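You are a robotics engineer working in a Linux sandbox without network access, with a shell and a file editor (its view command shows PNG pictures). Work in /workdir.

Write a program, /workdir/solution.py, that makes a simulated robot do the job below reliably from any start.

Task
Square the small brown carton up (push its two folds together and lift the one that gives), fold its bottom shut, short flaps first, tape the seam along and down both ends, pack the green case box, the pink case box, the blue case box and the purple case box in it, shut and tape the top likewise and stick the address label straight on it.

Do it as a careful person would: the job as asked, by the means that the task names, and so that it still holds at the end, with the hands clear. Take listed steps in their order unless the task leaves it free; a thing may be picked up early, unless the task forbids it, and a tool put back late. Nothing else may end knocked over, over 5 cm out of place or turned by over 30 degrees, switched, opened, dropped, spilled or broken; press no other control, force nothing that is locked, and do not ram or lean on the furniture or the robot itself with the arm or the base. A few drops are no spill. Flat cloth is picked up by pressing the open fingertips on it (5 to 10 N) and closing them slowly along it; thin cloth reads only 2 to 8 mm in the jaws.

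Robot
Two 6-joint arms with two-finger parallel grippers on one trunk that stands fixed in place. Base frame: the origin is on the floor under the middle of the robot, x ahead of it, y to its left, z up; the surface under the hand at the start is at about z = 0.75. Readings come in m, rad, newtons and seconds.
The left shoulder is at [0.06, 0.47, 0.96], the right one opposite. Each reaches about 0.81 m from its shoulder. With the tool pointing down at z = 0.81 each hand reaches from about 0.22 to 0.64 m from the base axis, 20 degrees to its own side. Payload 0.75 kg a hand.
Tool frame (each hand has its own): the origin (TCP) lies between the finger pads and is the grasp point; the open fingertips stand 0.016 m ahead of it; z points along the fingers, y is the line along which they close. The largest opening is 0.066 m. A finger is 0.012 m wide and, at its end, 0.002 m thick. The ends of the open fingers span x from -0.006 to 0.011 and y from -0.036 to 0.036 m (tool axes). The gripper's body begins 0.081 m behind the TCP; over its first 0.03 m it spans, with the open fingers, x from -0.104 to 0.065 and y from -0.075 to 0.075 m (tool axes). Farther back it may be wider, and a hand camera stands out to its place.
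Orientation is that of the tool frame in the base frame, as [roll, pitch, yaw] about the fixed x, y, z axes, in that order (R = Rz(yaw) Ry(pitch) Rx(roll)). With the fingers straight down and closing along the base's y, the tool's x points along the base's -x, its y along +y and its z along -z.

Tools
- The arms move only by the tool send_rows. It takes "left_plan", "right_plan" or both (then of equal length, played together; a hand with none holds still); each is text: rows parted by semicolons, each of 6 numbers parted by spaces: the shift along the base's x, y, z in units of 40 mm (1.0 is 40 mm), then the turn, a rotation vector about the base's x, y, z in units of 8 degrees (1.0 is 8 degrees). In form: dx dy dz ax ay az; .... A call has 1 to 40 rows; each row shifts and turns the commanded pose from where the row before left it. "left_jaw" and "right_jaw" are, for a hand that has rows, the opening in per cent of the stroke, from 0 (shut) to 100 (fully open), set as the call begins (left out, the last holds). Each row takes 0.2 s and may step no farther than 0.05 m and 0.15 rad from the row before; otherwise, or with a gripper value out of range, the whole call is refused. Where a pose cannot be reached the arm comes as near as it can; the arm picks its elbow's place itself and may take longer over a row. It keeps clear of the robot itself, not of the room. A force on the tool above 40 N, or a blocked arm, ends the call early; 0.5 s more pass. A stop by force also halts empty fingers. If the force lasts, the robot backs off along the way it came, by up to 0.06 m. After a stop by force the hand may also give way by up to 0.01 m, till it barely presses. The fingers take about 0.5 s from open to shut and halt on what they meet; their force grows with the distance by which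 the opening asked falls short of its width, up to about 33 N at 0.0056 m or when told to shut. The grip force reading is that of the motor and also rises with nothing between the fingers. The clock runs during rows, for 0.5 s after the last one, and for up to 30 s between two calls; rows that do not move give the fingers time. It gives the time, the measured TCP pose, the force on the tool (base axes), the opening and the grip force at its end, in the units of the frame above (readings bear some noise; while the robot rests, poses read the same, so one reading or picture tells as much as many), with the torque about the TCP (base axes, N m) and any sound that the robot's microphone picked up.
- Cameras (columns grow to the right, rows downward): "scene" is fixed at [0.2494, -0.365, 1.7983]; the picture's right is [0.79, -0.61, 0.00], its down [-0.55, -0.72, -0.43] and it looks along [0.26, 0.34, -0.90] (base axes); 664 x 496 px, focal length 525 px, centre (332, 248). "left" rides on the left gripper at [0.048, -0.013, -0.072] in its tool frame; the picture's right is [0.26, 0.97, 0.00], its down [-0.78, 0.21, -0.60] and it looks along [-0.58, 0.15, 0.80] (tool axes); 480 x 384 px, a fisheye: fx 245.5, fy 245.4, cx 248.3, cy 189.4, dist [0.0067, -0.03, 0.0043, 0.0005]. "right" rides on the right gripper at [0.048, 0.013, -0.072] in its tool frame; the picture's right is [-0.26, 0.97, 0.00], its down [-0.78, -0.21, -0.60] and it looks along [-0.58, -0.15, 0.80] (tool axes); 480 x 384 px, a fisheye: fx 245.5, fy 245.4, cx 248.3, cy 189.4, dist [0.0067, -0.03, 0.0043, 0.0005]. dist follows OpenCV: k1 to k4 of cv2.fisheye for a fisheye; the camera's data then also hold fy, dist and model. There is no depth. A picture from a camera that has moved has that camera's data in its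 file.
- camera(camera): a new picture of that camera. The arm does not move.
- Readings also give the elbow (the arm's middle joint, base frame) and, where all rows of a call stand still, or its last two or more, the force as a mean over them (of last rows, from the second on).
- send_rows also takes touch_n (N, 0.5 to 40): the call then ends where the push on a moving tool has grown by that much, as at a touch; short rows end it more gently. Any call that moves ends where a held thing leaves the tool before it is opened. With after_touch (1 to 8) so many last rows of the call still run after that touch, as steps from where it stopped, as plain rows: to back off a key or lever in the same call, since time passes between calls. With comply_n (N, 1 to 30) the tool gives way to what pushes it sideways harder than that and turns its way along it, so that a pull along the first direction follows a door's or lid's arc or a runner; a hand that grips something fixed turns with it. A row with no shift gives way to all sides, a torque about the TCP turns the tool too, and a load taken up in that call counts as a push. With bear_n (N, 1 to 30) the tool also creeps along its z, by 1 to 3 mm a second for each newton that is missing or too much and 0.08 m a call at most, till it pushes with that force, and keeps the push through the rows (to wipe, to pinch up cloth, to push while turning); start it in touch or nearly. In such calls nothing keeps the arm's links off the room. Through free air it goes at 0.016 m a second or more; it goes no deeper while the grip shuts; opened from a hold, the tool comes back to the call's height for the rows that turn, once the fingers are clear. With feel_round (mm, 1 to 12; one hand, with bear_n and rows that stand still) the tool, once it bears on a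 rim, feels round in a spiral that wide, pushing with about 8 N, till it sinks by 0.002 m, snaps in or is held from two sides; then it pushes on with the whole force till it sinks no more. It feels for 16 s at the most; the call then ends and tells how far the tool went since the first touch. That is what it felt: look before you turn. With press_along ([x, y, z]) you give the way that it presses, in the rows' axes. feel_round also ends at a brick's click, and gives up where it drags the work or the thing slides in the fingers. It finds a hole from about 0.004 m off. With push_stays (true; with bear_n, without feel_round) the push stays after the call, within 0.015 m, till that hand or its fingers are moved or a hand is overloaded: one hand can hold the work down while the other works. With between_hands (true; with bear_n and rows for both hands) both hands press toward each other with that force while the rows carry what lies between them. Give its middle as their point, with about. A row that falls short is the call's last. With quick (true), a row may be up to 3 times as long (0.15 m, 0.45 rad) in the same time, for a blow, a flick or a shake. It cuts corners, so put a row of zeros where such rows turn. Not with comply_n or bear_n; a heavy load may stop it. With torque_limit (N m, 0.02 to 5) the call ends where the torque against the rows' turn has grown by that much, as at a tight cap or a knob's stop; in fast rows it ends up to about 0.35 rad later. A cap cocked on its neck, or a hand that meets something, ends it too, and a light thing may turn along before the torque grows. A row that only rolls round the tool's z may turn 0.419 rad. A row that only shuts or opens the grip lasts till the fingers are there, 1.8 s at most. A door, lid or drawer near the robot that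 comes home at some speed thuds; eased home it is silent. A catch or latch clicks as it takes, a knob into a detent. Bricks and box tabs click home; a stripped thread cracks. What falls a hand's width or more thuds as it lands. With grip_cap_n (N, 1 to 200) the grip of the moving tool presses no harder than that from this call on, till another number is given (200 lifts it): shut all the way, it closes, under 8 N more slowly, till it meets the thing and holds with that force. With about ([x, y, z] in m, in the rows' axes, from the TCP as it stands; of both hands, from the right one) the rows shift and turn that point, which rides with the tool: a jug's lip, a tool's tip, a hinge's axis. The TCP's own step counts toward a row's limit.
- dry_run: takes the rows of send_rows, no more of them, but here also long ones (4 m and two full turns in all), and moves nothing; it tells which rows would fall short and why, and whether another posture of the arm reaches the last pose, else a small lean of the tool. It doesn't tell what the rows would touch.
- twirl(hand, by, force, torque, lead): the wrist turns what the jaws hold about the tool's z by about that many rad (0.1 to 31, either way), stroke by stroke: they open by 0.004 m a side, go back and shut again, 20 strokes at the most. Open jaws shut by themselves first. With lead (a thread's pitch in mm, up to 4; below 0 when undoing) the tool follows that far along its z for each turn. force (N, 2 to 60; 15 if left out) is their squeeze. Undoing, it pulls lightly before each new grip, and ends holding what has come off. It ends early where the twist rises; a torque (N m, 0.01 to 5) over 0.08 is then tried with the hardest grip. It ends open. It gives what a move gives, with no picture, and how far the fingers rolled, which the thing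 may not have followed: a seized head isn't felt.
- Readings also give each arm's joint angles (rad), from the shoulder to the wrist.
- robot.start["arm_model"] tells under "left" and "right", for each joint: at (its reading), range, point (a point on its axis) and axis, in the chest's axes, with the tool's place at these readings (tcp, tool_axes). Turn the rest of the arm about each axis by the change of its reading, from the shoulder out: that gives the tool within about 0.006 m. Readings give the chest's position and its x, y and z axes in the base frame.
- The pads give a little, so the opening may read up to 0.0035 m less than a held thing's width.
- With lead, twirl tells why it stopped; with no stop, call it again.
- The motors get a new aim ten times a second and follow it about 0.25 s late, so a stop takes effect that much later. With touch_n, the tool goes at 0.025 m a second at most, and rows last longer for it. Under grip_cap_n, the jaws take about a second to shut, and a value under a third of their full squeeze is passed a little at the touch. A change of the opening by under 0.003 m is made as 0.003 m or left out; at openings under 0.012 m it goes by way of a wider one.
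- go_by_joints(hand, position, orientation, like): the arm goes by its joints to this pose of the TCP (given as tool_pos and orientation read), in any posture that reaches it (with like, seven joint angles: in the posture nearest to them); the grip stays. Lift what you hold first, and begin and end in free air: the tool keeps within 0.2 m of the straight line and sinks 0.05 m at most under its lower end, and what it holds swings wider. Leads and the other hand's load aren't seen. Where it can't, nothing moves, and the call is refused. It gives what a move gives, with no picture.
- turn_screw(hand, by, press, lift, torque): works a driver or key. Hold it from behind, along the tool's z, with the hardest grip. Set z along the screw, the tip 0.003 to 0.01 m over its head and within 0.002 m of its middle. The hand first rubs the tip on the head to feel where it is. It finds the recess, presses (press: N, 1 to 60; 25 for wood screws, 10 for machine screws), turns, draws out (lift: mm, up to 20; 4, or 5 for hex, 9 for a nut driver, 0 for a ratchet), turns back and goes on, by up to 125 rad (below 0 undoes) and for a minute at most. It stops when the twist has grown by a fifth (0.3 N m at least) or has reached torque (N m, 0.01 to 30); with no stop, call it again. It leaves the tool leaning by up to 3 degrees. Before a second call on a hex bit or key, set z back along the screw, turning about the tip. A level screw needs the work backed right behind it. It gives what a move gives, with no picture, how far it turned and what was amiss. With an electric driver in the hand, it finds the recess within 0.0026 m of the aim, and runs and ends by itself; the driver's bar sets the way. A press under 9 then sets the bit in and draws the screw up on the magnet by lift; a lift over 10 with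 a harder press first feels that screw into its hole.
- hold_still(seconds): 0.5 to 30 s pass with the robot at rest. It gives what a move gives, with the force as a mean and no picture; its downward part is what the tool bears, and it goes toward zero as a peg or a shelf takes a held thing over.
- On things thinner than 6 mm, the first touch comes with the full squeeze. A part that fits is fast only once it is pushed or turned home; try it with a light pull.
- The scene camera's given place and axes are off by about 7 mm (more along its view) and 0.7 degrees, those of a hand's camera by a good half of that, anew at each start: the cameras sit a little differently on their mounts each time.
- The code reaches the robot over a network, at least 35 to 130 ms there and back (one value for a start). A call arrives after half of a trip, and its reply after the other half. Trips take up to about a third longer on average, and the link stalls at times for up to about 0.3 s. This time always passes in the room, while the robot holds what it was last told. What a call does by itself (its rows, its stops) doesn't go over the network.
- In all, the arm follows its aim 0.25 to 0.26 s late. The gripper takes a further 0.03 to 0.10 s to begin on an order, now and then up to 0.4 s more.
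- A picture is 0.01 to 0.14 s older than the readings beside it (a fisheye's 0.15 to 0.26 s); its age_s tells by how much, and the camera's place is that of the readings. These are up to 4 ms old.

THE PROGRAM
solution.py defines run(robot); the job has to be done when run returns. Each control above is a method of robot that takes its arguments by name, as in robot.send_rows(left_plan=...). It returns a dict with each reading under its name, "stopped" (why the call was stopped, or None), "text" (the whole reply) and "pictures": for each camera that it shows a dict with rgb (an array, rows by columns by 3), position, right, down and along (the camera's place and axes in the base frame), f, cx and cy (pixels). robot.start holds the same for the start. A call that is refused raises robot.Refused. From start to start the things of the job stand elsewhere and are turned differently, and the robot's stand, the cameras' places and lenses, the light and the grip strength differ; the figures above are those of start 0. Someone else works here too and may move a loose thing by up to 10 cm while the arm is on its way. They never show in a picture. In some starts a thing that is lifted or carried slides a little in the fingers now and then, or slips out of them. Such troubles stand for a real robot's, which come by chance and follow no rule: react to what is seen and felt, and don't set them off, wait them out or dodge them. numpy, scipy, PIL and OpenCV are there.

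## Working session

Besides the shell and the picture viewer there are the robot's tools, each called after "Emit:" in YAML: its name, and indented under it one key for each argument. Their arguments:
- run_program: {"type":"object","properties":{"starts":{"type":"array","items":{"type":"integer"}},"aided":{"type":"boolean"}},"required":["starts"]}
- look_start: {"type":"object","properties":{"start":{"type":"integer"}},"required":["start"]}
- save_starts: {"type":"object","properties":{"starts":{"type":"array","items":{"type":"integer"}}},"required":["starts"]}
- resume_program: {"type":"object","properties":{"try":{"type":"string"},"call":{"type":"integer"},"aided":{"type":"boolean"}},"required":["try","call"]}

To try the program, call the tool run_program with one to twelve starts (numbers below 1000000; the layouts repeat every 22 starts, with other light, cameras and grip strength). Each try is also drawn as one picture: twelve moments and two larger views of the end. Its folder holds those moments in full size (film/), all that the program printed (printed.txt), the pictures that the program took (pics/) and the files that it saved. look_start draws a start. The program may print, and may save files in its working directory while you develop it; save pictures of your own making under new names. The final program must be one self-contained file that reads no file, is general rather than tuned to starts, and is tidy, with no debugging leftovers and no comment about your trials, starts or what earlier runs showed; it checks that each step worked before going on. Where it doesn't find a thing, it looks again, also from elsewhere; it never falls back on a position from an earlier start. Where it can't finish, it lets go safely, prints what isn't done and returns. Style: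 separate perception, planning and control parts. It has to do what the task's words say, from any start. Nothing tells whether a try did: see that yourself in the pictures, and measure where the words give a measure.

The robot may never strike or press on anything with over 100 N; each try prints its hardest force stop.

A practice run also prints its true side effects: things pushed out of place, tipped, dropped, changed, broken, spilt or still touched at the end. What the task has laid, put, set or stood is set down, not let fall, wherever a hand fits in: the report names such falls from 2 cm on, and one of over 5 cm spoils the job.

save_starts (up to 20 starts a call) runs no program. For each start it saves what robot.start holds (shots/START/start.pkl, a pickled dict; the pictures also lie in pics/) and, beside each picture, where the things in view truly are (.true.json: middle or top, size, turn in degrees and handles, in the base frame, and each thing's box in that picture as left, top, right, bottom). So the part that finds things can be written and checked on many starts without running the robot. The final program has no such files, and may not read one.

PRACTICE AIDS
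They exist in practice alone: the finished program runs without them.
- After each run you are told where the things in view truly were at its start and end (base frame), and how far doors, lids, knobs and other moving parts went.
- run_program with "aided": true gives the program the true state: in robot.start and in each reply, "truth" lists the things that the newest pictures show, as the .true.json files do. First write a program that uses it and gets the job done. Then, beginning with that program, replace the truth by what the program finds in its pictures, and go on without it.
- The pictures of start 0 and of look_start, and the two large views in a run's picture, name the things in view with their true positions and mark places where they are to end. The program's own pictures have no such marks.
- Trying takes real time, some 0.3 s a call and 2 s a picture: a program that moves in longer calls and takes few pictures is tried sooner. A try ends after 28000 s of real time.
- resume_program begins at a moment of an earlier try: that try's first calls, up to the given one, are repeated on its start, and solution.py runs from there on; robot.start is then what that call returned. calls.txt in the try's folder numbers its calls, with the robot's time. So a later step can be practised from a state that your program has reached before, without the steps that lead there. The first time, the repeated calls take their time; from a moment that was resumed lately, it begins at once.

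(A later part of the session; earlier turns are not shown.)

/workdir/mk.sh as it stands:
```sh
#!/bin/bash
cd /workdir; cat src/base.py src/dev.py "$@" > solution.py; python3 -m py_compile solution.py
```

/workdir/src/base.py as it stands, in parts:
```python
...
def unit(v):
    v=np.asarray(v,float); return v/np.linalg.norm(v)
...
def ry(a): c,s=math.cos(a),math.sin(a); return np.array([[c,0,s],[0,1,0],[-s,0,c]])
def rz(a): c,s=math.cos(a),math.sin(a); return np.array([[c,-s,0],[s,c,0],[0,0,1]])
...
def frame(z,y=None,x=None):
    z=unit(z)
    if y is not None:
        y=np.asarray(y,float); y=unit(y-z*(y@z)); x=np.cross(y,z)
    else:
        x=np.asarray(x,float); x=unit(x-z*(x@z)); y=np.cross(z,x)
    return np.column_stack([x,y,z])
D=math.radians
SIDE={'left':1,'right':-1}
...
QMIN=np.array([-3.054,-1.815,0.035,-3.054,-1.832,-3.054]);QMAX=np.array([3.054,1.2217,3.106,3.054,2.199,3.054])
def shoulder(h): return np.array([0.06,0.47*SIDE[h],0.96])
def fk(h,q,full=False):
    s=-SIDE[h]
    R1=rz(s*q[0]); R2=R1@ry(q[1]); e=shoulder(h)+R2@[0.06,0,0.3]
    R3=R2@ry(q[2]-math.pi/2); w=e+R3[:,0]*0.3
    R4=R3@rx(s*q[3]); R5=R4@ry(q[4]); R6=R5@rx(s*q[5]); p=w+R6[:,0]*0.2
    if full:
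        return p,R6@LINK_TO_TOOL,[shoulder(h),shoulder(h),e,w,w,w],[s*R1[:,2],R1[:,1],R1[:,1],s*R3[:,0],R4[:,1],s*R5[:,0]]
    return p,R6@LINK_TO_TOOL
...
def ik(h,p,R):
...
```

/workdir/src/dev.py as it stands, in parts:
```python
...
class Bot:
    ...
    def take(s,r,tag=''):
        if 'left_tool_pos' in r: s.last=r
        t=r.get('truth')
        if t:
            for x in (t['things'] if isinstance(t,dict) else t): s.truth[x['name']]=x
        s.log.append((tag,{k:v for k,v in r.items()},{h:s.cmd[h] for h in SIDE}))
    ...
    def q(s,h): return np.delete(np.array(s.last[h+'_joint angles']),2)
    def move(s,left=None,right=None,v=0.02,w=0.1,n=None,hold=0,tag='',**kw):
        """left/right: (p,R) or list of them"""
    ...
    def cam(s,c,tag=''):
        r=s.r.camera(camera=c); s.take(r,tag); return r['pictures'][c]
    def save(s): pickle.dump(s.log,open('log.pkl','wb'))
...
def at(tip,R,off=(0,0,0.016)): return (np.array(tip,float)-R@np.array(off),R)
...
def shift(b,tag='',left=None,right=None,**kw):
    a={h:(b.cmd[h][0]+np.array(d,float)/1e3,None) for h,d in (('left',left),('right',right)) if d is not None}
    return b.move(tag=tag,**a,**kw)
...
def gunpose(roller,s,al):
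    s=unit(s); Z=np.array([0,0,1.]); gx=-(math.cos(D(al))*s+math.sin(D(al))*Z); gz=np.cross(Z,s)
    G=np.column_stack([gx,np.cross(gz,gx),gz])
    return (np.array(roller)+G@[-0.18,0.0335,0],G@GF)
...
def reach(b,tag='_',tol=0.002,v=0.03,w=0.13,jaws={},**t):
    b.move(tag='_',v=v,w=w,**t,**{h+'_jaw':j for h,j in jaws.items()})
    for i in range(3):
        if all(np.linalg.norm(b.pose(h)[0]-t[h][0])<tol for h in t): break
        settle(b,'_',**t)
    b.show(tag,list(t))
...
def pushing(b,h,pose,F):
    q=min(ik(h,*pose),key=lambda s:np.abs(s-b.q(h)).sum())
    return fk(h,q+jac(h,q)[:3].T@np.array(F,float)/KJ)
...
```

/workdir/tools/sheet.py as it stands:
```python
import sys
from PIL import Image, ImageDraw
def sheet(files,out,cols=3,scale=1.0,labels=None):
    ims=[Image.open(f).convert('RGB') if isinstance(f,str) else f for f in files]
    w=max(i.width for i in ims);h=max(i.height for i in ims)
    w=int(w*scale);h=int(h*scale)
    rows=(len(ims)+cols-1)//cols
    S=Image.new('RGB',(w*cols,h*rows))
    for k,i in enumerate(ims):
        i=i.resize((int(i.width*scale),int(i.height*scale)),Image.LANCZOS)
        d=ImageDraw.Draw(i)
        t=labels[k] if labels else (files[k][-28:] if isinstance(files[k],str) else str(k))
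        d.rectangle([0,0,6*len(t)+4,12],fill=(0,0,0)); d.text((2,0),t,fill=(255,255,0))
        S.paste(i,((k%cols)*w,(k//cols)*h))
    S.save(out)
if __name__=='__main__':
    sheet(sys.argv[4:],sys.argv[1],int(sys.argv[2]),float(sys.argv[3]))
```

```bash
cd /workdir
cat > /tmp/a.py <<'EOF'
exec(open('/workdir/tools/T.py').read()); exec(open('/workdir/src/dev.py').read())
def wd(h,p,R): return np.linalg.norm(p-0.2*R[:,2]-shoulder(h))
Z=np.array([0,0,1.])
for top in (0.936,0.851):
 for xc in (0.40,0.45):
  print('top',top,'xc',xc)
  for yc in (-0.25,-0.2,-0.15,-0.1,-0.05,0):
    o=''
    for psi in (0,15,30,45,60,75,90):
        s=np.array([-math.sin(D(psi)),math.cos(D(psi)),0]); c=np.array([xc,yc,top])
        A=wd('right',*gunpose(c-s*0.136-Z*0.045,s,78)); A2=wd('right',*gunpose(c-s*0.13+Z*0.012,s,65))
        B=wd('right',*gunpose(c+s*0.136-Z*0.05,s,35))
        tip=c+s*0.04; d=unit((shoulder('left')-tip)*[1,1,0]); L=np.linalg.norm(tip+0.216*(d*0.77+Z*0.64)-shoulder('left'))
        o+=' | %2d: %3d %3d %3d'%(psi,max(A,A2)*1e3,B*1e3,L*1e3)
    print('%5.2f'%yc,o)
EOF
python3 /tmp/a.py
```

```text
top 0.936 xc 0.4
-0.25  |  0: 404 646 604 | 15: 394 577 601 | 30: 394 498 601 | 45: 404 413 603 | 60: 440 324 608 | 75: 477 236 615 | 90: 514 163 624
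-0.20  |  0: 431 693 561 | 15: 417 625 557 | 30: 413 546 556 | 45: 419 460 558 | 60: 448 369 563 | 75: 486 277 570 | 90: 524 192 579
-0.15  |  0: 461 740 518 | 15: 444 673 514 | 30: 436 595 513 | 45: 439 508 515 | 60: 461 415 519 | 75: 499 320 526 | 90: 539 229 534
-0.10  |  0: 494 788 477 | 15: 475 721 472 | 30: 465 643 471 | 45: 464 556 472 | 60: 479 462 476 | 75: 517 364 483 | 90: 557 269 491
-0.05  |  0: 530 835 437 | 15: 509 770 432 | 30: 496 692 430 | 45: 493 605 431 | 60: 502 510 434 | 75: 539 410 440 | 90: 580 313 448
 0.00  |  0: 569 883 398 | 15: 545 819 393 | 30: 530 741 391 | 45: 526 654 391 | 60: 531 558 394 | 75: 565 457 399 | 90: 605 358 407
top 0.936 xc 0.45
-0.25  |  0: 431 663 628 | 15: 423 588 624 | 30: 425 503 623 | 45: 443 413 624 | 60: 481 319 629 | 75: 520 228 635 | 90: 558 158 644
-0.20  |  0: 456 709 585 | 15: 444 635 581 | 30: 442 551 580 | 45: 452 460 581 | 60: 489 364 585 | 75: 528 269 592 | 90: 567 188 600
-0.15  |  0: 484 755 544 | 15: 470 682 540 | 30: 465 599 538 | 45: 470 508 539 | 60: 501 411 543 | 75: 540 313 549 | 90: 581 225 557
-0.10  |  0: 516 802 504 | 15: 499 730 499 | 30: 491 648 497 | 45: 494 556 498 | 60: 518 458 501 | 75: 557 359 507 | 90: 598 267 515
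-0.05  |  0: 551 849 466 | 15: 531 778 461 | 30: 521 696 458 | 45: 521 605 458 | 60: 539 506 461 | 75: 577 406 466 | 90: 619 310 474
 0.00  |  0: 588 896 429 | 15: 566 826 423 | 30: 554 745 420 | 45: 552 653 420 | 60: 563 555 422 | 75: 601 453 427 | 90: 643 356 434
top 0.851 xc 0.4
-0.25  |  0: 347 634 594 | 15: 336 562 591 | 30: 335 482 590 | 45: 357 393 593 | 60: 397 298 598 | 75: 439 199 605 | 90: 479 102 614
-0.20  |  0: 378 681 550 | 15: 362 611 546 | 30: 357 531 545 | 45: 367 442 547 | 60: 406 346 552 | 75: 448 246 559 | 90: 489 144 568
-0.15  |  0: 412 729 506 | 15: 393 661 502 | 30: 385 581 501 | 45: 388 492 503 | 60: 421 395 507 | 75: 462 293 514 | 90: 505 190 523
-0.10  |  0: 449 777 464 | 15: 428 710 459 | 30: 416 631 458 | 45: 416 542 459 | 60: 441 444 463 | 75: 482 341 470 | 90: 524 237 478
-0.05  |  0: 489 826 422 | 15: 465 759 418 | 30: 451 681 416 | 45: 448 591 416 | 60: 465 494 420 | 75: 505 390 426 | 90: 548 286 434
 0.00  |  0: 530 874 382 | 15: 505 809 377 | 30: 489 730 375 | 45: 483 641 375 | 60: 493 543 378 | 75: 532 439 384 | 90: 575 335 392
top 0.851 xc 0.45
-0.25  |  0: 378 651 618 | 15: 369 574 614 | 30: 371 487 613 | 45: 401 392 614 | 60: 443 292 619 | 75: 485 189 626 | 90: 525  95 634
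-0.20  |  0: 406 697 575 | 15: 393 622 571 | 30: 391 536 569 | 45: 410 442 571 | 60: 451 341 575 | 75: 493 238 581 | 90: 535 139 590
-0.15  |  0: 438 744 533 | 15: 422 670 528 | 30: 416 585 526 | 45: 425 492 528 | 60: 464 391 531 | 75: 506 287 538 | 90: 549 186 546
-0.10  |  0: 473 791 492 | 15: 454 719 487 | 30: 446 635 485 | 45: 449 541 485 | 60: 482 440 489 | 75: 524 336 495 | 90: 567 234 503
-0.05  |  0: 511 839 453 | 15: 490 768 447 | 30: 478 684 444 | 45: 479 591 445 | 60: 504 490 448 | 75: 546 385 453 | 90: 589 283 461
 0.00  |  0: 551 887 415 | 15: 528 817 409 | 30: 514 734 406 | 45: 512 641 405 | 60: 531 540 408 | 75: 571 435 413 | 90: 614 332 420
```

```bash
cd /workdir; cat >> src/dev.py <<'EOF'
X,Y,Z=np.eye(3)
def sol(h,pose):
    S=[s for s in ik(h,*pose) if s[4]>0]
    return S[0] if S else None
def margin(h,path):
    Q=[sol(h,p) for p in path]
    if any(q is None for q in Q): return -1
    Q=np.array(Q)
    if len(Q)>1 and np.abs(np.diff(Q,axis=0)).max()>1.2: return -0.5
    return min((Q-QMIN).min(),(QMAX-Q).min(),Q[:,4].min())
def travel(b,tag='_',jaws={},**t):
    Q={}
    for h,ps in t.items():
        Q[h]=[min(ik(h,*b.cmd[h]) or [b.q(h)],key=lambda s:np.abs(s-b.q(h)).sum())]+[sol(h,p) for p in ([ps] if isinstance(ps,tuple) else ps)]
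    K=max(len(q) for q in Q.values()); P={h:[] for h in t}
    for k in range(1,K):
        e={h:(Q[h][min(k-1,len(Q[h])-1)],Q[h][min(k,len(Q[h])-1)]) for h in t}
        n=max(2,max(math.ceil(max(np.abs(c-a).max()/0.12,np.linalg.norm(fk(h,c)[0]-fk(h,a)[0])/0.03)) for h,(a,c) in e.items()))
        for h,(a,c) in e.items(): P[h]+=[fk(h,a+(c-a)*i/n) for i in range(1,n+1)]
    b.move(tag=tag,v=0.045,w=0.145,**P,**{h+'_jaw':j for h,j in jaws.items()})
def box_truth(b,cam='scene'):
    """frame of the squared carton: centre, columns u (to left wall), w (front to back), t (bottom to top)"""
    r=b.r.camera(camera=cam); b.take(r); T={t['name'][19:]:t for t in r.get('truth',[]) if 'carton' in t['name']}
    A=[];B=[]
    for n,t in T.items():
        if n.endswith('wall') or n=='':
            A.append({'':(0,-.087,0),'back wall':(0,.087,0),'left wall':(.122,0,0),'right wall':(-.122,0,0)}[n]); B.append(t['centre'])
        if n.endswith('flap'):
            s,e=n.split()[:2]; e=1 if e=='top' else -1
            A.append({'front':(0,-.087,.0505*e),'back':(0,.087,.0505*e),'left':(.122,0,.047*e),'right':(-.122,0,.047*e)}[s]); B.append(t['pivot'])
    A=np.array(A);B=np.array(B); R=Rot.align_vectors(B-B.mean(0),A-A.mean(0))[0].as_matrix(); c=B.mean(0)-R@A.mean(0)
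    th=[T[k]['now'] for k in ('left wall','right wall') if k in T]+[180-T[k]['now'] for k in ('back wall',) if k in T]
    print('   K',np.round(c*1e3).astype(int),'psi %.0f'%math.degrees(math.atan2(-R[0,0],R[1,0])),'t',np.round(R[:,2],2),'th',th[:1],' '.join('%s%d'%(k[0]+k.split()[1][0],t['now']) for k,t in sorted(T.items()) if 'flap' in k))
    return c,R
def kframe(psi,roll):
    """roll 0: lying on the front wall; 90: bottom up; -90: top up"""
    return rz(D(psi))@ry(D(roll))@np.column_stack([Y,Z,X])
def clasp(h,c,K,gap,sgn,tilt=0,off=(0,0)):
    u=K[:,0]*SIDE[h]; z=-u*math.cos(D(tilt))+K[:,2]*math.sin(D(tilt))
    return at(c+u*(0.1235+gap)+K[:,1]*off[0]+K[:,2]*off[1],frame(z,y=K[:,1]*sgn))
EOF
cat > exp/e11.py <<'EOF'
def run(robot):
    b=Bot(robot)
    b.move(right=(b.cmd['right'][0]+[0,-0.05,0.08],None),tag='_')
    c,K=box_truth(b); c1=np.array([0.44,-0.15,0.886]); psi=35
    def way(f):
        e=np.clip((f-0.15)/0.7,0,1); z=np.interp(f,[0,0.15,0.35,0.85,1],[c[2],c[2]+0.05,0.94,0.93,c1[2]])
        p=c+(c1-c)*e; p[2]=z
        return p,kframe(psi*e,90*e),15*e
    F=np.linspace(0,1,21); off=(0.02,0)
    sg={h:max((1,-1),key=lambda s:margin(h,[clasp(h,*way(f)[:2],0,s,way(f)[2],off) for f in F])) for h in SIDE}
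    print(sg,{h:[margin(h,[clasp(h,*way(f)[:2],0,s,way(f)[2],off) for f in F]) for s in (1,-1)] for h in SIDE})
    pre={h:clasp(h,c,K,0.03,sg[h],0,off) for h in SIDE}
    travel(b,jaws={'left':100,'right':100},**{h:(pre[h][0]+K[:,0]*SIDE[h]*0.03+Z*0.17,pre[h][1]) for h in SIDE})
    reach(b,'pre',**pre)
    def hold(f,N=7):
        p,Kf,tl=way(f); return {h:pushing(b,h,clasp(h,p,Kf,0,sg[h],tl,off),-Kf[:,0]*SIDE[h]*N) for h in SIDE}
    b.move(tag='touch',v=0.008,**hold(0,0)); b.move(tag='press',v=0.008,**hold(0)); box_truth(b)
    for Fs in (F[1:8],F[8:18],F[18:]):
        H=[hold(f) for f in Fs]; b.move(tag='roll',v=0.012,w=0.08,**{h:[x[h] for x in H] for h in SIDE}); box_truth(b)
    shift(b,'down',[0,0,-6],[0,0,-6],n=3); box_truth(b)
    K=kframe(psi,90); shift(b,'_',K[:,0]*25,-K[:,0]*25,n=6); shift(b,'out',K[:,0]*30,-K[:,0]*30,n=3); box_truth(b); b.cam('left'); b.cam('right')
    b.save()
EOF
./mk.sh exp/e11.py; tail -2 runs/019_start1/calls.txt
```

```text
49 71.0 s hold_still
50 71.1 s camera
```

Emit:
resume_program:
  try: "019_start1"
  call: 48
  aided: true

```text
start 1: the program ran to its end; ended at 84 s after 23 calls; force stops 3, the hardest at 40 N; side effects: none; picture: runs/020_start1/film.png
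truly, at the start (base frame, m): green case box middle [0.346, 0.102, 0.769], turned -41.0 degrees; small brown carton inside top [0.435, -0.085, 0.838], turned -90.0 degrees; pink case box middle [0.376, 0.24, 0.769], turned 170.0 degrees; blue case box middle [0.487, 0.139, 0.769], turned 90.0 degrees; purple case box middle [0.692, -0.273, 0.769], turned -83.0 degrees; address label middle [0.625, 0.16, 0.825], turned -90.0 degrees; small brown carton back bottom flap middle [0.386, -0.255, 0.762], turned to 0.0 degrees (shut 90.0, open 0.0); small brown carton front bottom flap middle [0.386, -0.085, 0.752], turned to 0.0 degrees (shut 90.0, open 0.0); small brown carton back wall middle [0.48, -0.255, 0.762], turned to 178.0 degrees (shut 90.0, open 0.0); small brown carton left bottom flap middle [0.39, -0.05, 0.759], turned to 0.0 degrees (shut 90.0, open 0.0); small brown carton left wall middle [0.48, -0.05, 0.759], turned to 2.0 degrees (shut 90.0, open 0.0); small brown carton back top flap middle [0.574, -0.255, 0.762], turned to 0.0 degrees (shut 90.0, open 0.0); small brown carton front top flap middle [0.574, -0.085, 0.752], turned to 0.0 degrees (shut 90.0, open 0.0); small brown carton left top flap middle [0.57, -0.05, 0.759], turned to 0.0 degrees (shut 90.0, open 0.0); red tape gun middle [0.499, -0.503, 0.779], turned 5.0 degrees; label feeder middle [0.651, 0.16, 0.787], turned -90.0 degrees
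truly, at the end (base frame, m): small brown carton middle [0.487, -0.174, 0.752], turned -91.0 degrees; green case box middle [0.346, 0.102, 0.769], turned -41.0 degrees; pink case box middle [0.376, 0.24, 0.769], turned 170.0 degrees; blue case box middle [0.488, 0.129, 0.769], turned 91.0 degrees; purple case box middle [0.692, -0.273, 0.769], turned -83.0 degrees; address label middle [0.625, 0.16, 0.825], turned -90.0 degrees; small brown carton left bottom flap middle [0.398, -0.052, 0.839], turned to 0.3 degrees (shut 90.0, open 0.0); small brown carton back top flap middle [0.581, -0.176, 0.925], turned to 0.0 degrees (shut 90.0, open 0.0); small brown carton right top flap middle [0.576, -0.297, 0.838], turned to -0.0 degrees (shut 90.0, open 0.0); small brown carton back wall middle [0.487, -0.175, 0.925], turned to 90.4 degrees (shut 90.0, open 0.0); small brown carton right wall middle [0.486, -0.296, 0.839], turned to 89.6 degrees (shut 90.0, open 0.0); small brown carton left wall middle [0.488, -0.053, 0.839], turned to 89.6 degrees (shut 90.0, open 0.0); small brown carton back bottom flap middle [0.393, -0.174, 0.925], turned to 0.0 degrees (shut 90.0, open 0.0); small brown carton right bottom flap middle [0.396, -0.296, 0.838], turned to 0.0 degrees (shut 90.0, open 0.0); small brown carton left top flap middle [0.578, -0.054, 0.839], turned to 0.0 degrees (shut 90.0, open 0.0); small brown carton front top flap middle [0.581, -0.175, 0.752], turned to 0.6 degrees (shut 90.0, open 0.0)
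truly, parts that move: small brown carton back bottom flap turns from 90 (shut) to 0 (open) degrees: 0 at the start, 0 to 0 on the way, 0 at the end; small brown carton front bottom flap turns from 90 (shut) to 0 (open) degrees: 0 at the start, 0 to 0.1 on the way, 0.1 at the end; small brown carton back wall turns from 90 (shut) to 0 (open) degrees: 178 at the start, 45 to 178 on the way, 90.4 at the end; small brown carton left bottom flap turns from 90 (shut) to 0 (open) degrees: 0 at the start, 0 to 0.3 on the way, 0.3 at the end; small brown carton left wall turns from 90 (shut) to 0 (open) degrees: 2 at the start, 2 to 135 on the way, 89.6 at the end; small brown carton back top flap turns from 90 (shut) to 0 (open) degrees: 0 at the start, 0 to 0 on the way, 0 at the end; small brown carton front top flap turns from 90 (shut) to 0 (open) degrees: 0 at the start, 0 to 0.6 on the way, 0.6 at the end; small brown carton left top flap turns from 90 (shut) to 0 (open) degrees: 0 at the start, 0 to 0 on the way, 0 at the end
   K [ 488 -184  839] psi -0 t [ 1.   -0.01  0.  ] th [89.6] bb0 bt0 fb0 ft0 lb0 rb0 rt0
{'left': 1, 'right': 1} {'left': [-1, -1], 'right': [np.float64(0.04404280143640249), -1]}
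  STOP stopped in row 1 (right hand): the force on the tool passed its limit at 40 N (the readings are from after the stop); the commanded pose is now the measured one
pre    #7 t69 | L 490 -14 861 e(1 0 2) r(0 -1 0) F(12 -9 -2) g65.9 | R 491 -354 873 e(4 -1 15) r(1 -1 0) F(-2 -1 16) g65.5 
touch  #8 t71 | L 487 -42 865 e(-1 2 7) r(0 -1 0) F(-10 9 4) g65.9 | R 493 -330 870 e(5 -7 12) r(0 -3 -1) F(4 -5 11) g65.5 
press  #9 t72 | L 480 -51 866 e(1 1 5) r(0 0 0) F(-3 3 3) g65.9 | R 488 -318 866 e(3 -2 7) r(0 -2 0) F(3 -1 2) g65.5 
   K [ 488 -183  839] psi -0 t [ 1.   -0.01  0.  ] th [89.8] bb0 bt0 lb0 lt0 rb0 rt0
roll   #11 t75 | L 454 -40 947 e(2 1 -13) r(1 0 0) F(9 -7 -5) g65.9 | R 503 -303 942 e(0 -2 -16) r(0 2 -1) F(-3 0 -6) g65.5 
   K [ 486 -172  839] psi -1 t [ 1.   -0.01 -0.  ] th [91.3] bb0 bt0 lb0 lt0 rb0 rt0
roll   #13 t79 | L 398 -29 936 e(20 -3 -1) r(9 -16 -8) F(10 -5 -5) g65.9 | R 529 -257 940 e(-2 -15 6) r(9 -10 -5) F(-17 -2 2) g65.5 
   K [ 487 -175  839] psi -1 t [ 1.   -0.01  0.  ] th [89.6] bb0 bt0 ft0 lb0 lt0 rb0 rt0
roll   #15 t81 | L 397 -31 913 e(19 -5 19) r(8 -17 -8) F(7 1 4) g65.9 | R 530 -254 940 e(-1 -11 50) r(10 -10 -5) F(-13 -1 32) g65.2 
   K [ 487 -172  839] psi -1 t [ 1.   -0.01  0.  ] th [91.1] bb0 bt0 ft0 lb0 lt0 rb0 rt0
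down   #17 t82 | L 396 -31 905 e(18 -5 17) r(8 -17 -8) F(6 2 4) g65.9 | R 530 -253 940 e(-1 -11 56) r(10 -10 -5) F(-16 -1 35) g65.2 
   K [ 487 -172  839] psi -1 t [ 1.   -0.01 -0.  ] th [91.4] bb0 bt0 fb0 lb0 lt0 rb0 rt0
  STOP stopped in row 2 (right hand): the force on the tool passed its limit at 40 N (the readings are from after the stop); the commanded pose is now the measured one
out    #20 t84 | L 379 -8 895 e(2 -4 -8) r(1 0 0) F(7 -6 -6) g65.9 | R 545 -275 943 e(-4 1 3) r(0 -1 0) F(-19 1 1) g65.5 
   K [ 487 -174  839] psi -1 t [ 1.   -0.01  0.  ] th [89.7] bb0 bt0 ft0 lb0 lt0 rb0 rt0
```

```bash
cd /workdir && ls && ls runs exp src tools
```

```text
__pycache__
exp
mk.sh
pics
runs
shots
solution.py
src
start0
tools
view
exp:
cal.py
e1.py
e10.py
e11.py
e2.py
e3.py
e4.py
e5.py
e6.py
e7.py
e8.py
e9.py

runs:
003_start1
004_start1
005_start1
006_start1
007_start1
008_start1
009_start1
010_start1
011_start1
012_start1
013_start1
013_start7
014_start1
015_start1
016_start1
017_start1
018_start1
019_start1
020_start1

src:
base.py
cam.py
dev.py

tools:
T.py
jfit.py
jfit2.py
jfit3.py
pics.py
sheet.py
tab.py
```

```bash
cd /workdir && cat src/base.py src/dev.py src/cam.py && cat exp/e11.py
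```

```text
import math
import numpy as np
import cv2
from scipy.spatial.transform import Rotation as Rot

def unit(v):
    v=np.asarray(v,float); return v/np.linalg.norm(v)
def rot(axis,a): return Rot.from_rotvec(unit(axis)*a).as_matrix()
def rx(a): c,s=math.cos(a),math.sin(a); return np.array([[1,0,0],[0,c,-s],[0,s,c]])
def ry(a): c,s=math.cos(a),math.sin(a); return np.array([[c,0,s],[0,1,0],[-s,0,c]])
def rz(a): c,s=math.cos(a),math.sin(a); return np.array([[c,-s,0],[s,c,0],[0,0,1]])
def rotvec(R): return Rot.from_matrix(R).as_rotvec()
def frame(z,y=None,x=None):
    z=unit(z)
    if y is not None:
        y=np.asarray(y,float); y=unit(y-z*(y@z)); x=np.cross(y,z)
    else:
        x=np.asarray(x,float); x=unit(x-z*(x@z)); y=np.cross(z,x)
    return np.column_stack([x,y,z])
D=math.radians
SIDE={'left':1,'right':-1}
LINK_TO_TOOL=np.array([[0,0,1],[0,1,0],[-1,0,0.]])
QMIN=np.array([-3.054,-1.815,0.035,-3.054,-1.832,-3.054]);QMAX=np.array([3.054,1.2217,3.106,3.054,2.199,3.054])
def shoulder(h): return np.array([0.06,0.47*SIDE[h],0.96])
def fk(h,q,full=False):
    s=-SIDE[h]
    R1=rz(s*q[0]); R2=R1@ry(q[1]); e=shoulder(h)+R2@[0.06,0,0.3]
    R3=R2@ry(q[2]-math.pi/2); w=e+R3[:,0]*0.3
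    R4=R3@rx(s*q[3]); R5=R4@ry(q[4]); R6=R5@rx(s*q[5]); p=w+R6[:,0]*0.2
    if full:
        return p,R6@LINK_TO_TOOL,[shoulder(h),shoulder(h),e,w,w,w],[s*R1[:,2],R1[:,1],R1[:,1],s*R3[:,0],R4[:,1],s*R5[:,0]]
    return p,R6@LINK_TO_TOOL
def wrap(a): return (a+math.pi)%(2*math.pi)-math.pi
def ik(h,p,R):
    s=-SIDE[h]; w=np.asarray(p)-0.2*R[:,2]-shoulder(h)
    hd=math.atan2(w[1],w[0]); r=math.hypot(w[0],w[1]); d=math.hypot(r,w[2]); a=math.hypot(.06,.3); b=.3
    if d>a+b-1e-6: return []
    el=math.atan2(w[2],r)+math.acos((a*a+d*d-b*b)/(2*a*d))
    q2=math.pi/2-el-math.atan2(.06,.3)
    q3=math.atan2(a*math.sin(el)-w[2],r-a*math.cos(el))+math.pi/2-q2
    M=(rz(hd)@ry(q2+q3-math.pi/2)).T@R@LINK_TO_TOOL.T
    out=[]
    for g in (1,-1):
        q5=g*math.acos(np.clip(M[0,0],-1,1)); q4=math.atan2(g*M[1,0],-g*M[2,0]); q6=math.atan2(g*M[0,1],g*M[0,2])
        q=np.array([s*hd,q2,q3,s*q4,q5,s*q6])
        if (q>=QMIN).all() and (q<=QMAX).all(): out.append(q)
    return out
import json,pickle
from PIL import Image
np.set_printoptions(precision=4,suppress=True,linewidth=160)
class Bot:
    def __init__(s,robot):
        s.r=robot; s.last=robot.start; s.cmd={h:s.pose(h) for h in SIDE}; s.log=[]; s.n=0; s.truth={}
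        s.take(robot.start,'start')
    def take(s,r,tag=''):
        if 'left_tool_pos' in r: s.last=r
        t=r.get('truth')
        if t:
            for x in (t['things'] if isinstance(t,dict) else t): s.truth[x['name']]=x
        s.log.append((tag,{k:v for k,v in r.items()},{h:s.cmd[h] for h in SIDE}))
    def pose(s,h):
        return np.array(s.last[h+'_tool_pos'],float),Rot.from_euler('xyz',s.last[h+'_orientation']).as_matrix()
    def q(s,h): return np.delete(np.array(s.last[h+'_joint angles']),2)
    def move(s,left=None,right=None,v=0.02,w=0.1,n=None,hold=0,tag='',**kw):
        """left/right: (p,R) or list of them"""
        g={h:([t] if isinstance(t,tuple) else t) for h,t in (('left',left),('right',right)) if t is not None}
        K=max(len(t) for t in g.values()) ; rows={h:[] for h in g}; cur={h:s.cmd[h] for h in g}
        for k in range(K):
            st={}
            for h in g:
                p,R=g[h][min(k,len(g[h])-1)]; p=cur[h][0] if p is None else np.array(p,float); R=cur[h][1] if R is None else R
                st[h]=(p-cur[h][0],rotvec(R@cur[h][1].T)); cur[h]=(p,R)
            m=n or max(1,max(math.ceil(max(np.linalg.norm(a)/v,np.linalg.norm(b)/w)-1e-6) for a,b in st.values()))
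            for h in g: rows[h]+=[np.r_[st[h][0]/m/0.04,st[h][1]/m/D(8)]]*m
        for h in g: rows[h]+=[np.zeros(6)]*hold
        N=len(rows[h])
        for i in range(0,N,40):
            a={h+'_plan':'; '.join(' '.join('%.5f'%x for x in r) for r in rows[h][i:i+40]) for h in g}
            r=s.r.send_rows(**a,**kw)
            if r['stopped']: break
        for h in g: s.cmd[h]=cur[h]
        s.take(r,tag)
        if r['stopped']:
            print('  STOP',r['stopped'])
            for h in g: s.cmd[h]=s.pose(h)
        s.show(tag,list(g))
        return r
    def show(s,tag,hs=SIDE):
        if tag.startswith('_'): return
        o='%-6s #%d t%.0f'%(tag,len(s.log)-1,s.last['time_s'])
        I=lambda v:' '.join('%d'%round(x) for x in v)
        for h in hs:
            p,R=s.pose(h)
            o+=' | %s %s e(%s) r(%s) F(%s) g%.1f'%(h[0].upper(),I(p*1e3),I((p-s.cmd[h][0])*1e3),I(np.degrees(rotvec(R@s.cmd[h][1].T))),I(s.last[h+'_contact_force']),s.last[h+'_finger_gap']*1e3)
        print(o,s.last.get('sound',''))
    def cam(s,c,tag=''):
        r=s.r.camera(camera=c); s.take(r,tag); return r['pictures'][c]
    def save(s): pickle.dump(s.log,open('log.pkl','wb'))
DOWN=frame([0,0,-1],y=[0,1,0])
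def at(tip,R,off=(0,0,0.016)): return (np.array(tip,float)-R@np.array(off),R)
def settle(b,tag='settle',**t):
    a={}
    for h,(p,R) in t.items():
        m,Rm=b.pose(h); a[h]=(b.cmd[h][0]+(p-m),R@Rm.T@b.cmd[h][1])
    return b.move(tag=tag,**a)
def tr(b,tag='',cam='scene',only=None):
    r=b.r.camera(camera=cam); b.take(r,tag); out=[]
    for t in r.get('truth',[]):
        n=t['name'].replace('small brown carton','C')
        if n=='C': out.append('C %s y%d t%d'%(t['centre'],t['yaw'],t['tilt']))
        elif n=='C inside': out.append('in %s y%d'%(t['top'],t['yaw']))
        elif 'now' in t: out.append('%s %d'%(''.join(w[:2] for w in n.split()[1:3]),t['now']))
        elif 'gun' in n: out.append('gun %s y%d t%d'%(t['centre'],t['yaw'],t['tilt']))
    print('  T',tag,'; '.join(o for o in sorted(out) if not o.endswith(' 0') and not o.startswith('bawa') and (only is None or o.startswith(only))))

def shift(b,tag='',left=None,right=None,**kw):
    a={h:(b.cmd[h][0]+np.array(d,float)/1e3,None) for h,d in (('left',left),('right',right)) if d is not None}
    return b.move(tag=tag,**a,**kw)
def resume(b,run,n):
    L=pickle.load(open('/workdir/runs/%s/log.pkl'%run,'rb')); b.cmd=dict(L[n][2])

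BETA=D(45)
GF=frame([math.sin(BETA),0,-math.cos(BETA)],y=[0,1,0])
def gunpose(roller,s,al):
    s=unit(s); Z=np.array([0,0,1.]); gx=-(math.cos(D(al))*s+math.sin(D(al))*Z); gz=np.cross(Z,s)
    G=np.column_stack([gx,np.cross(gz,gx),gz])
    return (np.array(roller)+G@[-0.18,0.0335,0],G@GF)
def grabgun(b,c,yaw):
    G=rz(D(yaw)); o=np.array(c)+G@[0.1415,-0.0505,0]
    R=G@frame([math.sin(D(42)),0,-math.cos(D(42))],y=[0,1,0]); p=o+G@[-0.18,0.0335,0.0]
    t=(p-R[:,2]*0.04+[0,0,0.03],R); b.move(right=t,v=0.04,w=0.14,right_jaw=70,tag='_'); settle(b,'_',right=t)
    t=(p,R); b.move(right=t,v=0.015,tag='_'); settle(b,'_',right=t)
    b.move(right=(None,None),n=4,right_jaw=0,tag='grip')
    shift(b,'_',None,[0,0,200],n=10)
def carton(b,cam='scene',tag=''):
    tr(b,tag,cam); t=b.truth['small brown carton inside']; R=rz(D(t['yaw']+90))
    return np.array(t['top'])+R@[0.045,0,0]-[0,0,0.088],R
def between(a,b,n):
    w=rotvec(b[1]@a[1].T)
    return [(a[0]+(b[0]-a[0])*k/n,Rot.from_rotvec(w*k/n).as_matrix()@a[1]) for k in range(1,n+1)]
def follow(h,q,path):
    out=[]
    for p,R in path:
        S=ik(h,p,R)
        if not S: return None
        n=min(S,key=lambda s:np.abs(s-q).sum())
        if np.abs(n-q).max()>0.45: return None
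        q=n; out.append(q)
    return out
def reach(b,tag='_',tol=0.002,v=0.03,w=0.13,jaws={},**t):
    b.move(tag='_',v=v,w=w,**t,**{h+'_jaw':j for h,j in jaws.items()})
    for i in range(3):
        if all(np.linalg.norm(b.pose(h)[0]-t[h][0])<tol for h in t): break
        settle(b,'_',**t)
    b.show(tag,list(t))
def wall(b,cam='scene'):
    r=b.r.camera(camera=cam); b.take(r); T={t['name'][19:]:t for t in r.get('truth',[]) if 'carton' in t['name']}
    th=[T[k]['now'] for k in ('left wall','right wall') if k in T]+[180-T[k]['now'] for k in ('back wall',) if k in T]
    c=T.get('',{}); i=T.get('inside',{})
    print('   th',th[:1],'C',c.get('centre'),c.get('yaw'),c.get('tilt'),'in',i.get('top'),i.get('yaw'),' '.join('%s%d'%(k[0]+k.split()[1][0],t['now']) for k,t in T.items() if 'flap' in k and abs(t['now'])>2))
    return th[0] if th else None
KJ=np.array([170,200,350,70,300,20.])
def jac(h,q):
    p,R,P,A=fk(h,q,True)
    return np.array([np.r_[np.cross(a,p-o),a] for o,a in zip(P,A)]).T
def pushing(b,h,pose,F):
    q=min(ik(h,*pose),key=lambda s:np.abs(s-b.q(h)).sum())
    return fk(h,q+jac(h,q)[:3].T@np.array(F,float)/KJ)
def tipof(b,h):
    p,R=b.pose(h); return p+R[:,2]*0.016
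X,Y,Z=np.eye(3)
def sol(h,pose):
    S=[s for s in ik(h,*pose) if s[4]>0]
    return S[0] if S else None
def margin(h,path):
    Q=[sol(h,p) for p in path]
    if any(q is None for q in Q): return -1
    Q=np.array(Q)
    if len(Q)>1 and np.abs(np.diff(Q,axis=0)).max()>1.2: return -0.5
    return min((Q-QMIN).min(),(QMAX-Q).min(),Q[:,4].min())
def travel(b,tag='_',jaws={},**t):
    Q={}
    for h,ps in t.items():
        Q[h]=[min(ik(h,*b.cmd[h]) or [b.q(h)],key=lambda s:np.abs(s-b.q(h)).sum())]+[sol(h,p) for p in ([ps] if isinstance(ps,tuple) else ps)]
    K=max(len(q) for q in Q.values()); P={h:[] for h in t}
    for k in range(1,K):
        e={h:(Q[h][min(k-1,len(Q[h])-1)],Q[h][min(k,len(Q[h])-1)]) for h in t}
        n=max(2,max(math.ceil(max(np.abs(c-a).max()/0.12,np.linalg.norm(fk(h,c)[0]-fk(h,a)[0])/0.03)) for h,(a,c) in e.items()))
        for h,(a,c) in e.items(): P[h]+=[fk(h,a+(c-a)*i/n) for i in range(1,n+1)]
    b.move(tag=tag,v=0.045,w=0.145,**P,**{h+'_jaw':j for h,j in jaws.items()})
def box_truth(b,cam='scene'):
    """frame of the squared carton: centre, columns u (to left wall), w (front to back), t (bottom to top)"""
    r=b.r.camera(camera=cam); b.take(r); T={t['name'][19:]:t for t in r.get('truth',[]) if 'carton' in t['name']}
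    A=[];B=[]
    for n,t in T.items():
        if n.endswith('wall') or n=='':
            A.append({'':(0,-.087,0),'back wall':(0,.087,0),'left wall':(.122,0,0),'right wall':(-.122,0,0)}[n]); B.append(t['centre'])
        if n.endswith('flap'):
            s,e=n.split()[:2]; e=1 if e=='top' else -1
            A.append({'front':(0,-.087,.0505*e),'back':(0,.087,.0505*e),'left':(.122,0,.047*e),'right':(-.122,0,.047*e)}[s]); B.append(t['pivot'])
    A=np.array(A);B=np.array(B); R=Rot.align_vectors(B-B.mean(0),A-A.mean(0))[0].as_matrix(); c=B.mean(0)-R@A.mean(0)
    th=[T[k]['now'] for k in ('left wall','right wall') if k in T]+[180-T[k]['now'] for k in ('back wall',) if k in T]
    print('   K',np.round(c*1e3).astype(int),'psi %.0f'%math.degrees(math.atan2(-R[0,0],R[1,0])),'t',np.round(R[:,2],2),'th',th[:1],' '.join('%s%d'%(k[0]+k.split()[1][0],t['now']) for k,t in sorted(T.items()) if 'flap' in k))
    return c,R
def kframe(psi,roll):
    """roll 0: lying on the front wall; 90: bottom up; -90: top up"""
    return rz(D(psi))@ry(D(roll))@np.column_stack([Y,Z,X])
def clasp(h,c,K,gap,sgn,tilt=0,off=(0,0)):
    u=K[:,0]*SIDE[h]; z=-u*math.cos(D(tilt))+K[:,2]*math.sin(D(tilt))
    return at(c+u*(0.1235+gap)+K[:,1]*off[0]+K[:,2]*off[1],frame(z,y=K[:,1]*sgn))
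class View:
    """A picture with its lens and its pose (R: camera axes as columns, t: place)."""
    def __init__(self,pic):
        self.rgb=np.asarray(pic['rgb']); self.t=np.array(pic['position'],float)
        u,_,vt=np.linalg.svd(np.column_stack([pic['right'],pic['down'],pic['along']])); self.R=u@vt
        self.f=np.array([pic['f'],pic.get('fy',pic['f'])]); self.c=np.array([pic['cx'],pic['cy']])-0.5
        self.k=np.array(pic['dist'],float) if pic.get('model')=='fisheye' else None
    def pixel(self,Pc):
        Pc=np.asarray(Pc,float)
        if self.k is None: return Pc[...,:2]/np.maximum(Pc[...,2:],1e-6)*self.f+self.c
        r=np.maximum(np.hypot(Pc[...,0],Pc[...,1]),1e-9); th=np.minimum(np.arctan2(r,Pc[...,2]),1.7); t2=th*th; k=self.k
        d=th*(1+t2*(k[0]+t2*(k[1]+t2*(k[2]+t2*k[3]))))
        return Pc[...,:2]*(d/r)[...,None]*self.f+self.c
    def project(self,P): return self.pixel((np.asarray(P,float)-self.t)@self.R)
    def ray(self,uv):
        m=(np.asarray(uv,float)-self.c)/self.f
        if self.k is None: d=np.concatenate([m,np.ones_like(m[...,:1])],-1)
        else:
            r=np.maximum(np.hypot(m[...,0],m[...,1]),1e-9); th=r.copy(); k=self.k
            for _ in range(12):
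                t2=th*th; th=np.minimum(r/(1+t2*(k[0]+t2*(k[1]+t2*(k[2]+t2*k[3])))),1.7)
            d=np.concatenate([m*(np.sin(th)/r)[...,None],np.cos(th)[...,None]],-1)
        d=d@self.R.T
        return d/np.linalg.norm(d,axis=-1,keepdims=True)
    def on_level(self,uv,z):
        d=self.ray(uv); return self.t+d*((z-self.t[2])/d[...,2])[...,None]
def run(robot):
    b=Bot(robot)
    b.move(right=(b.cmd['right'][0]+[0,-0.05,0.08],None),tag='_')
    c,K=box_truth(b); c1=np.array([0.44,-0.15,0.886]); psi=35
    def way(f):
        e=np.clip((f-0.15)/0.7,0,1); z=np.interp(f,[0,0.15,0.35,0.85,1],[c[2],c[2]+0.05,0.94,0.93,c1[2]])
        p=c+(c1-c)*e; p[2]=z
        return p,kframe(psi*e,90*e),15*e
    F=np.linspace(0,1,21); off=(0.02,0)
    sg={h:max((1,-1),key=lambda s:margin(h,[clasp(h,*way(f)[:2],0,s,way(f)[2],off) for f in F])) for h in SIDE}
    print(sg,{h:[margin(h,[clasp(h,*way(f)[:2],0,s,way(f)[2],off) for f in F]) for s in (1,-1)] for h in SIDE})
    pre={h:clasp(h,c,K,0.03,sg[h],0,off) for h in SIDE}
    travel(b,jaws={'left':100,'right':100},**{h:(pre[h][0]+K[:,0]*SIDE[h]*0.03+Z*0.17,pre[h][1]) for h in SIDE})
    reach(b,'pre',**pre)
    def hold(f,N=7):
        p,Kf,tl=way(f); return {h:pushing(b,h,clasp(h,p,Kf,0,sg[h],tl,off),-Kf[:,0]*SIDE[h]*N) for h in SIDE}
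    b.move(tag='touch',v=0.008,**hold(0,0)); b.move(tag='press',v=0.008,**hold(0)); box_truth(b)
    for Fs in (F[1:8],F[8:18],F[18:]):
        H=[hold(f) for f in Fs]; b.move(tag='roll',v=0.012,w=0.08,**{h:[x[h] for x in H] for h in SIDE}); box_truth(b)
    shift(b,'down',[0,0,-6],[0,0,-6],n=3); box_truth(b)
    K=kframe(psi,90); shift(b,'_',K[:,0]*25,-K[:,0]*25,n=6); shift(b,'out',K[:,0]*30,-K[:,0]*30,n=3); box_truth(b); b.cam('left'); b.cam('right')
    b.save()
```

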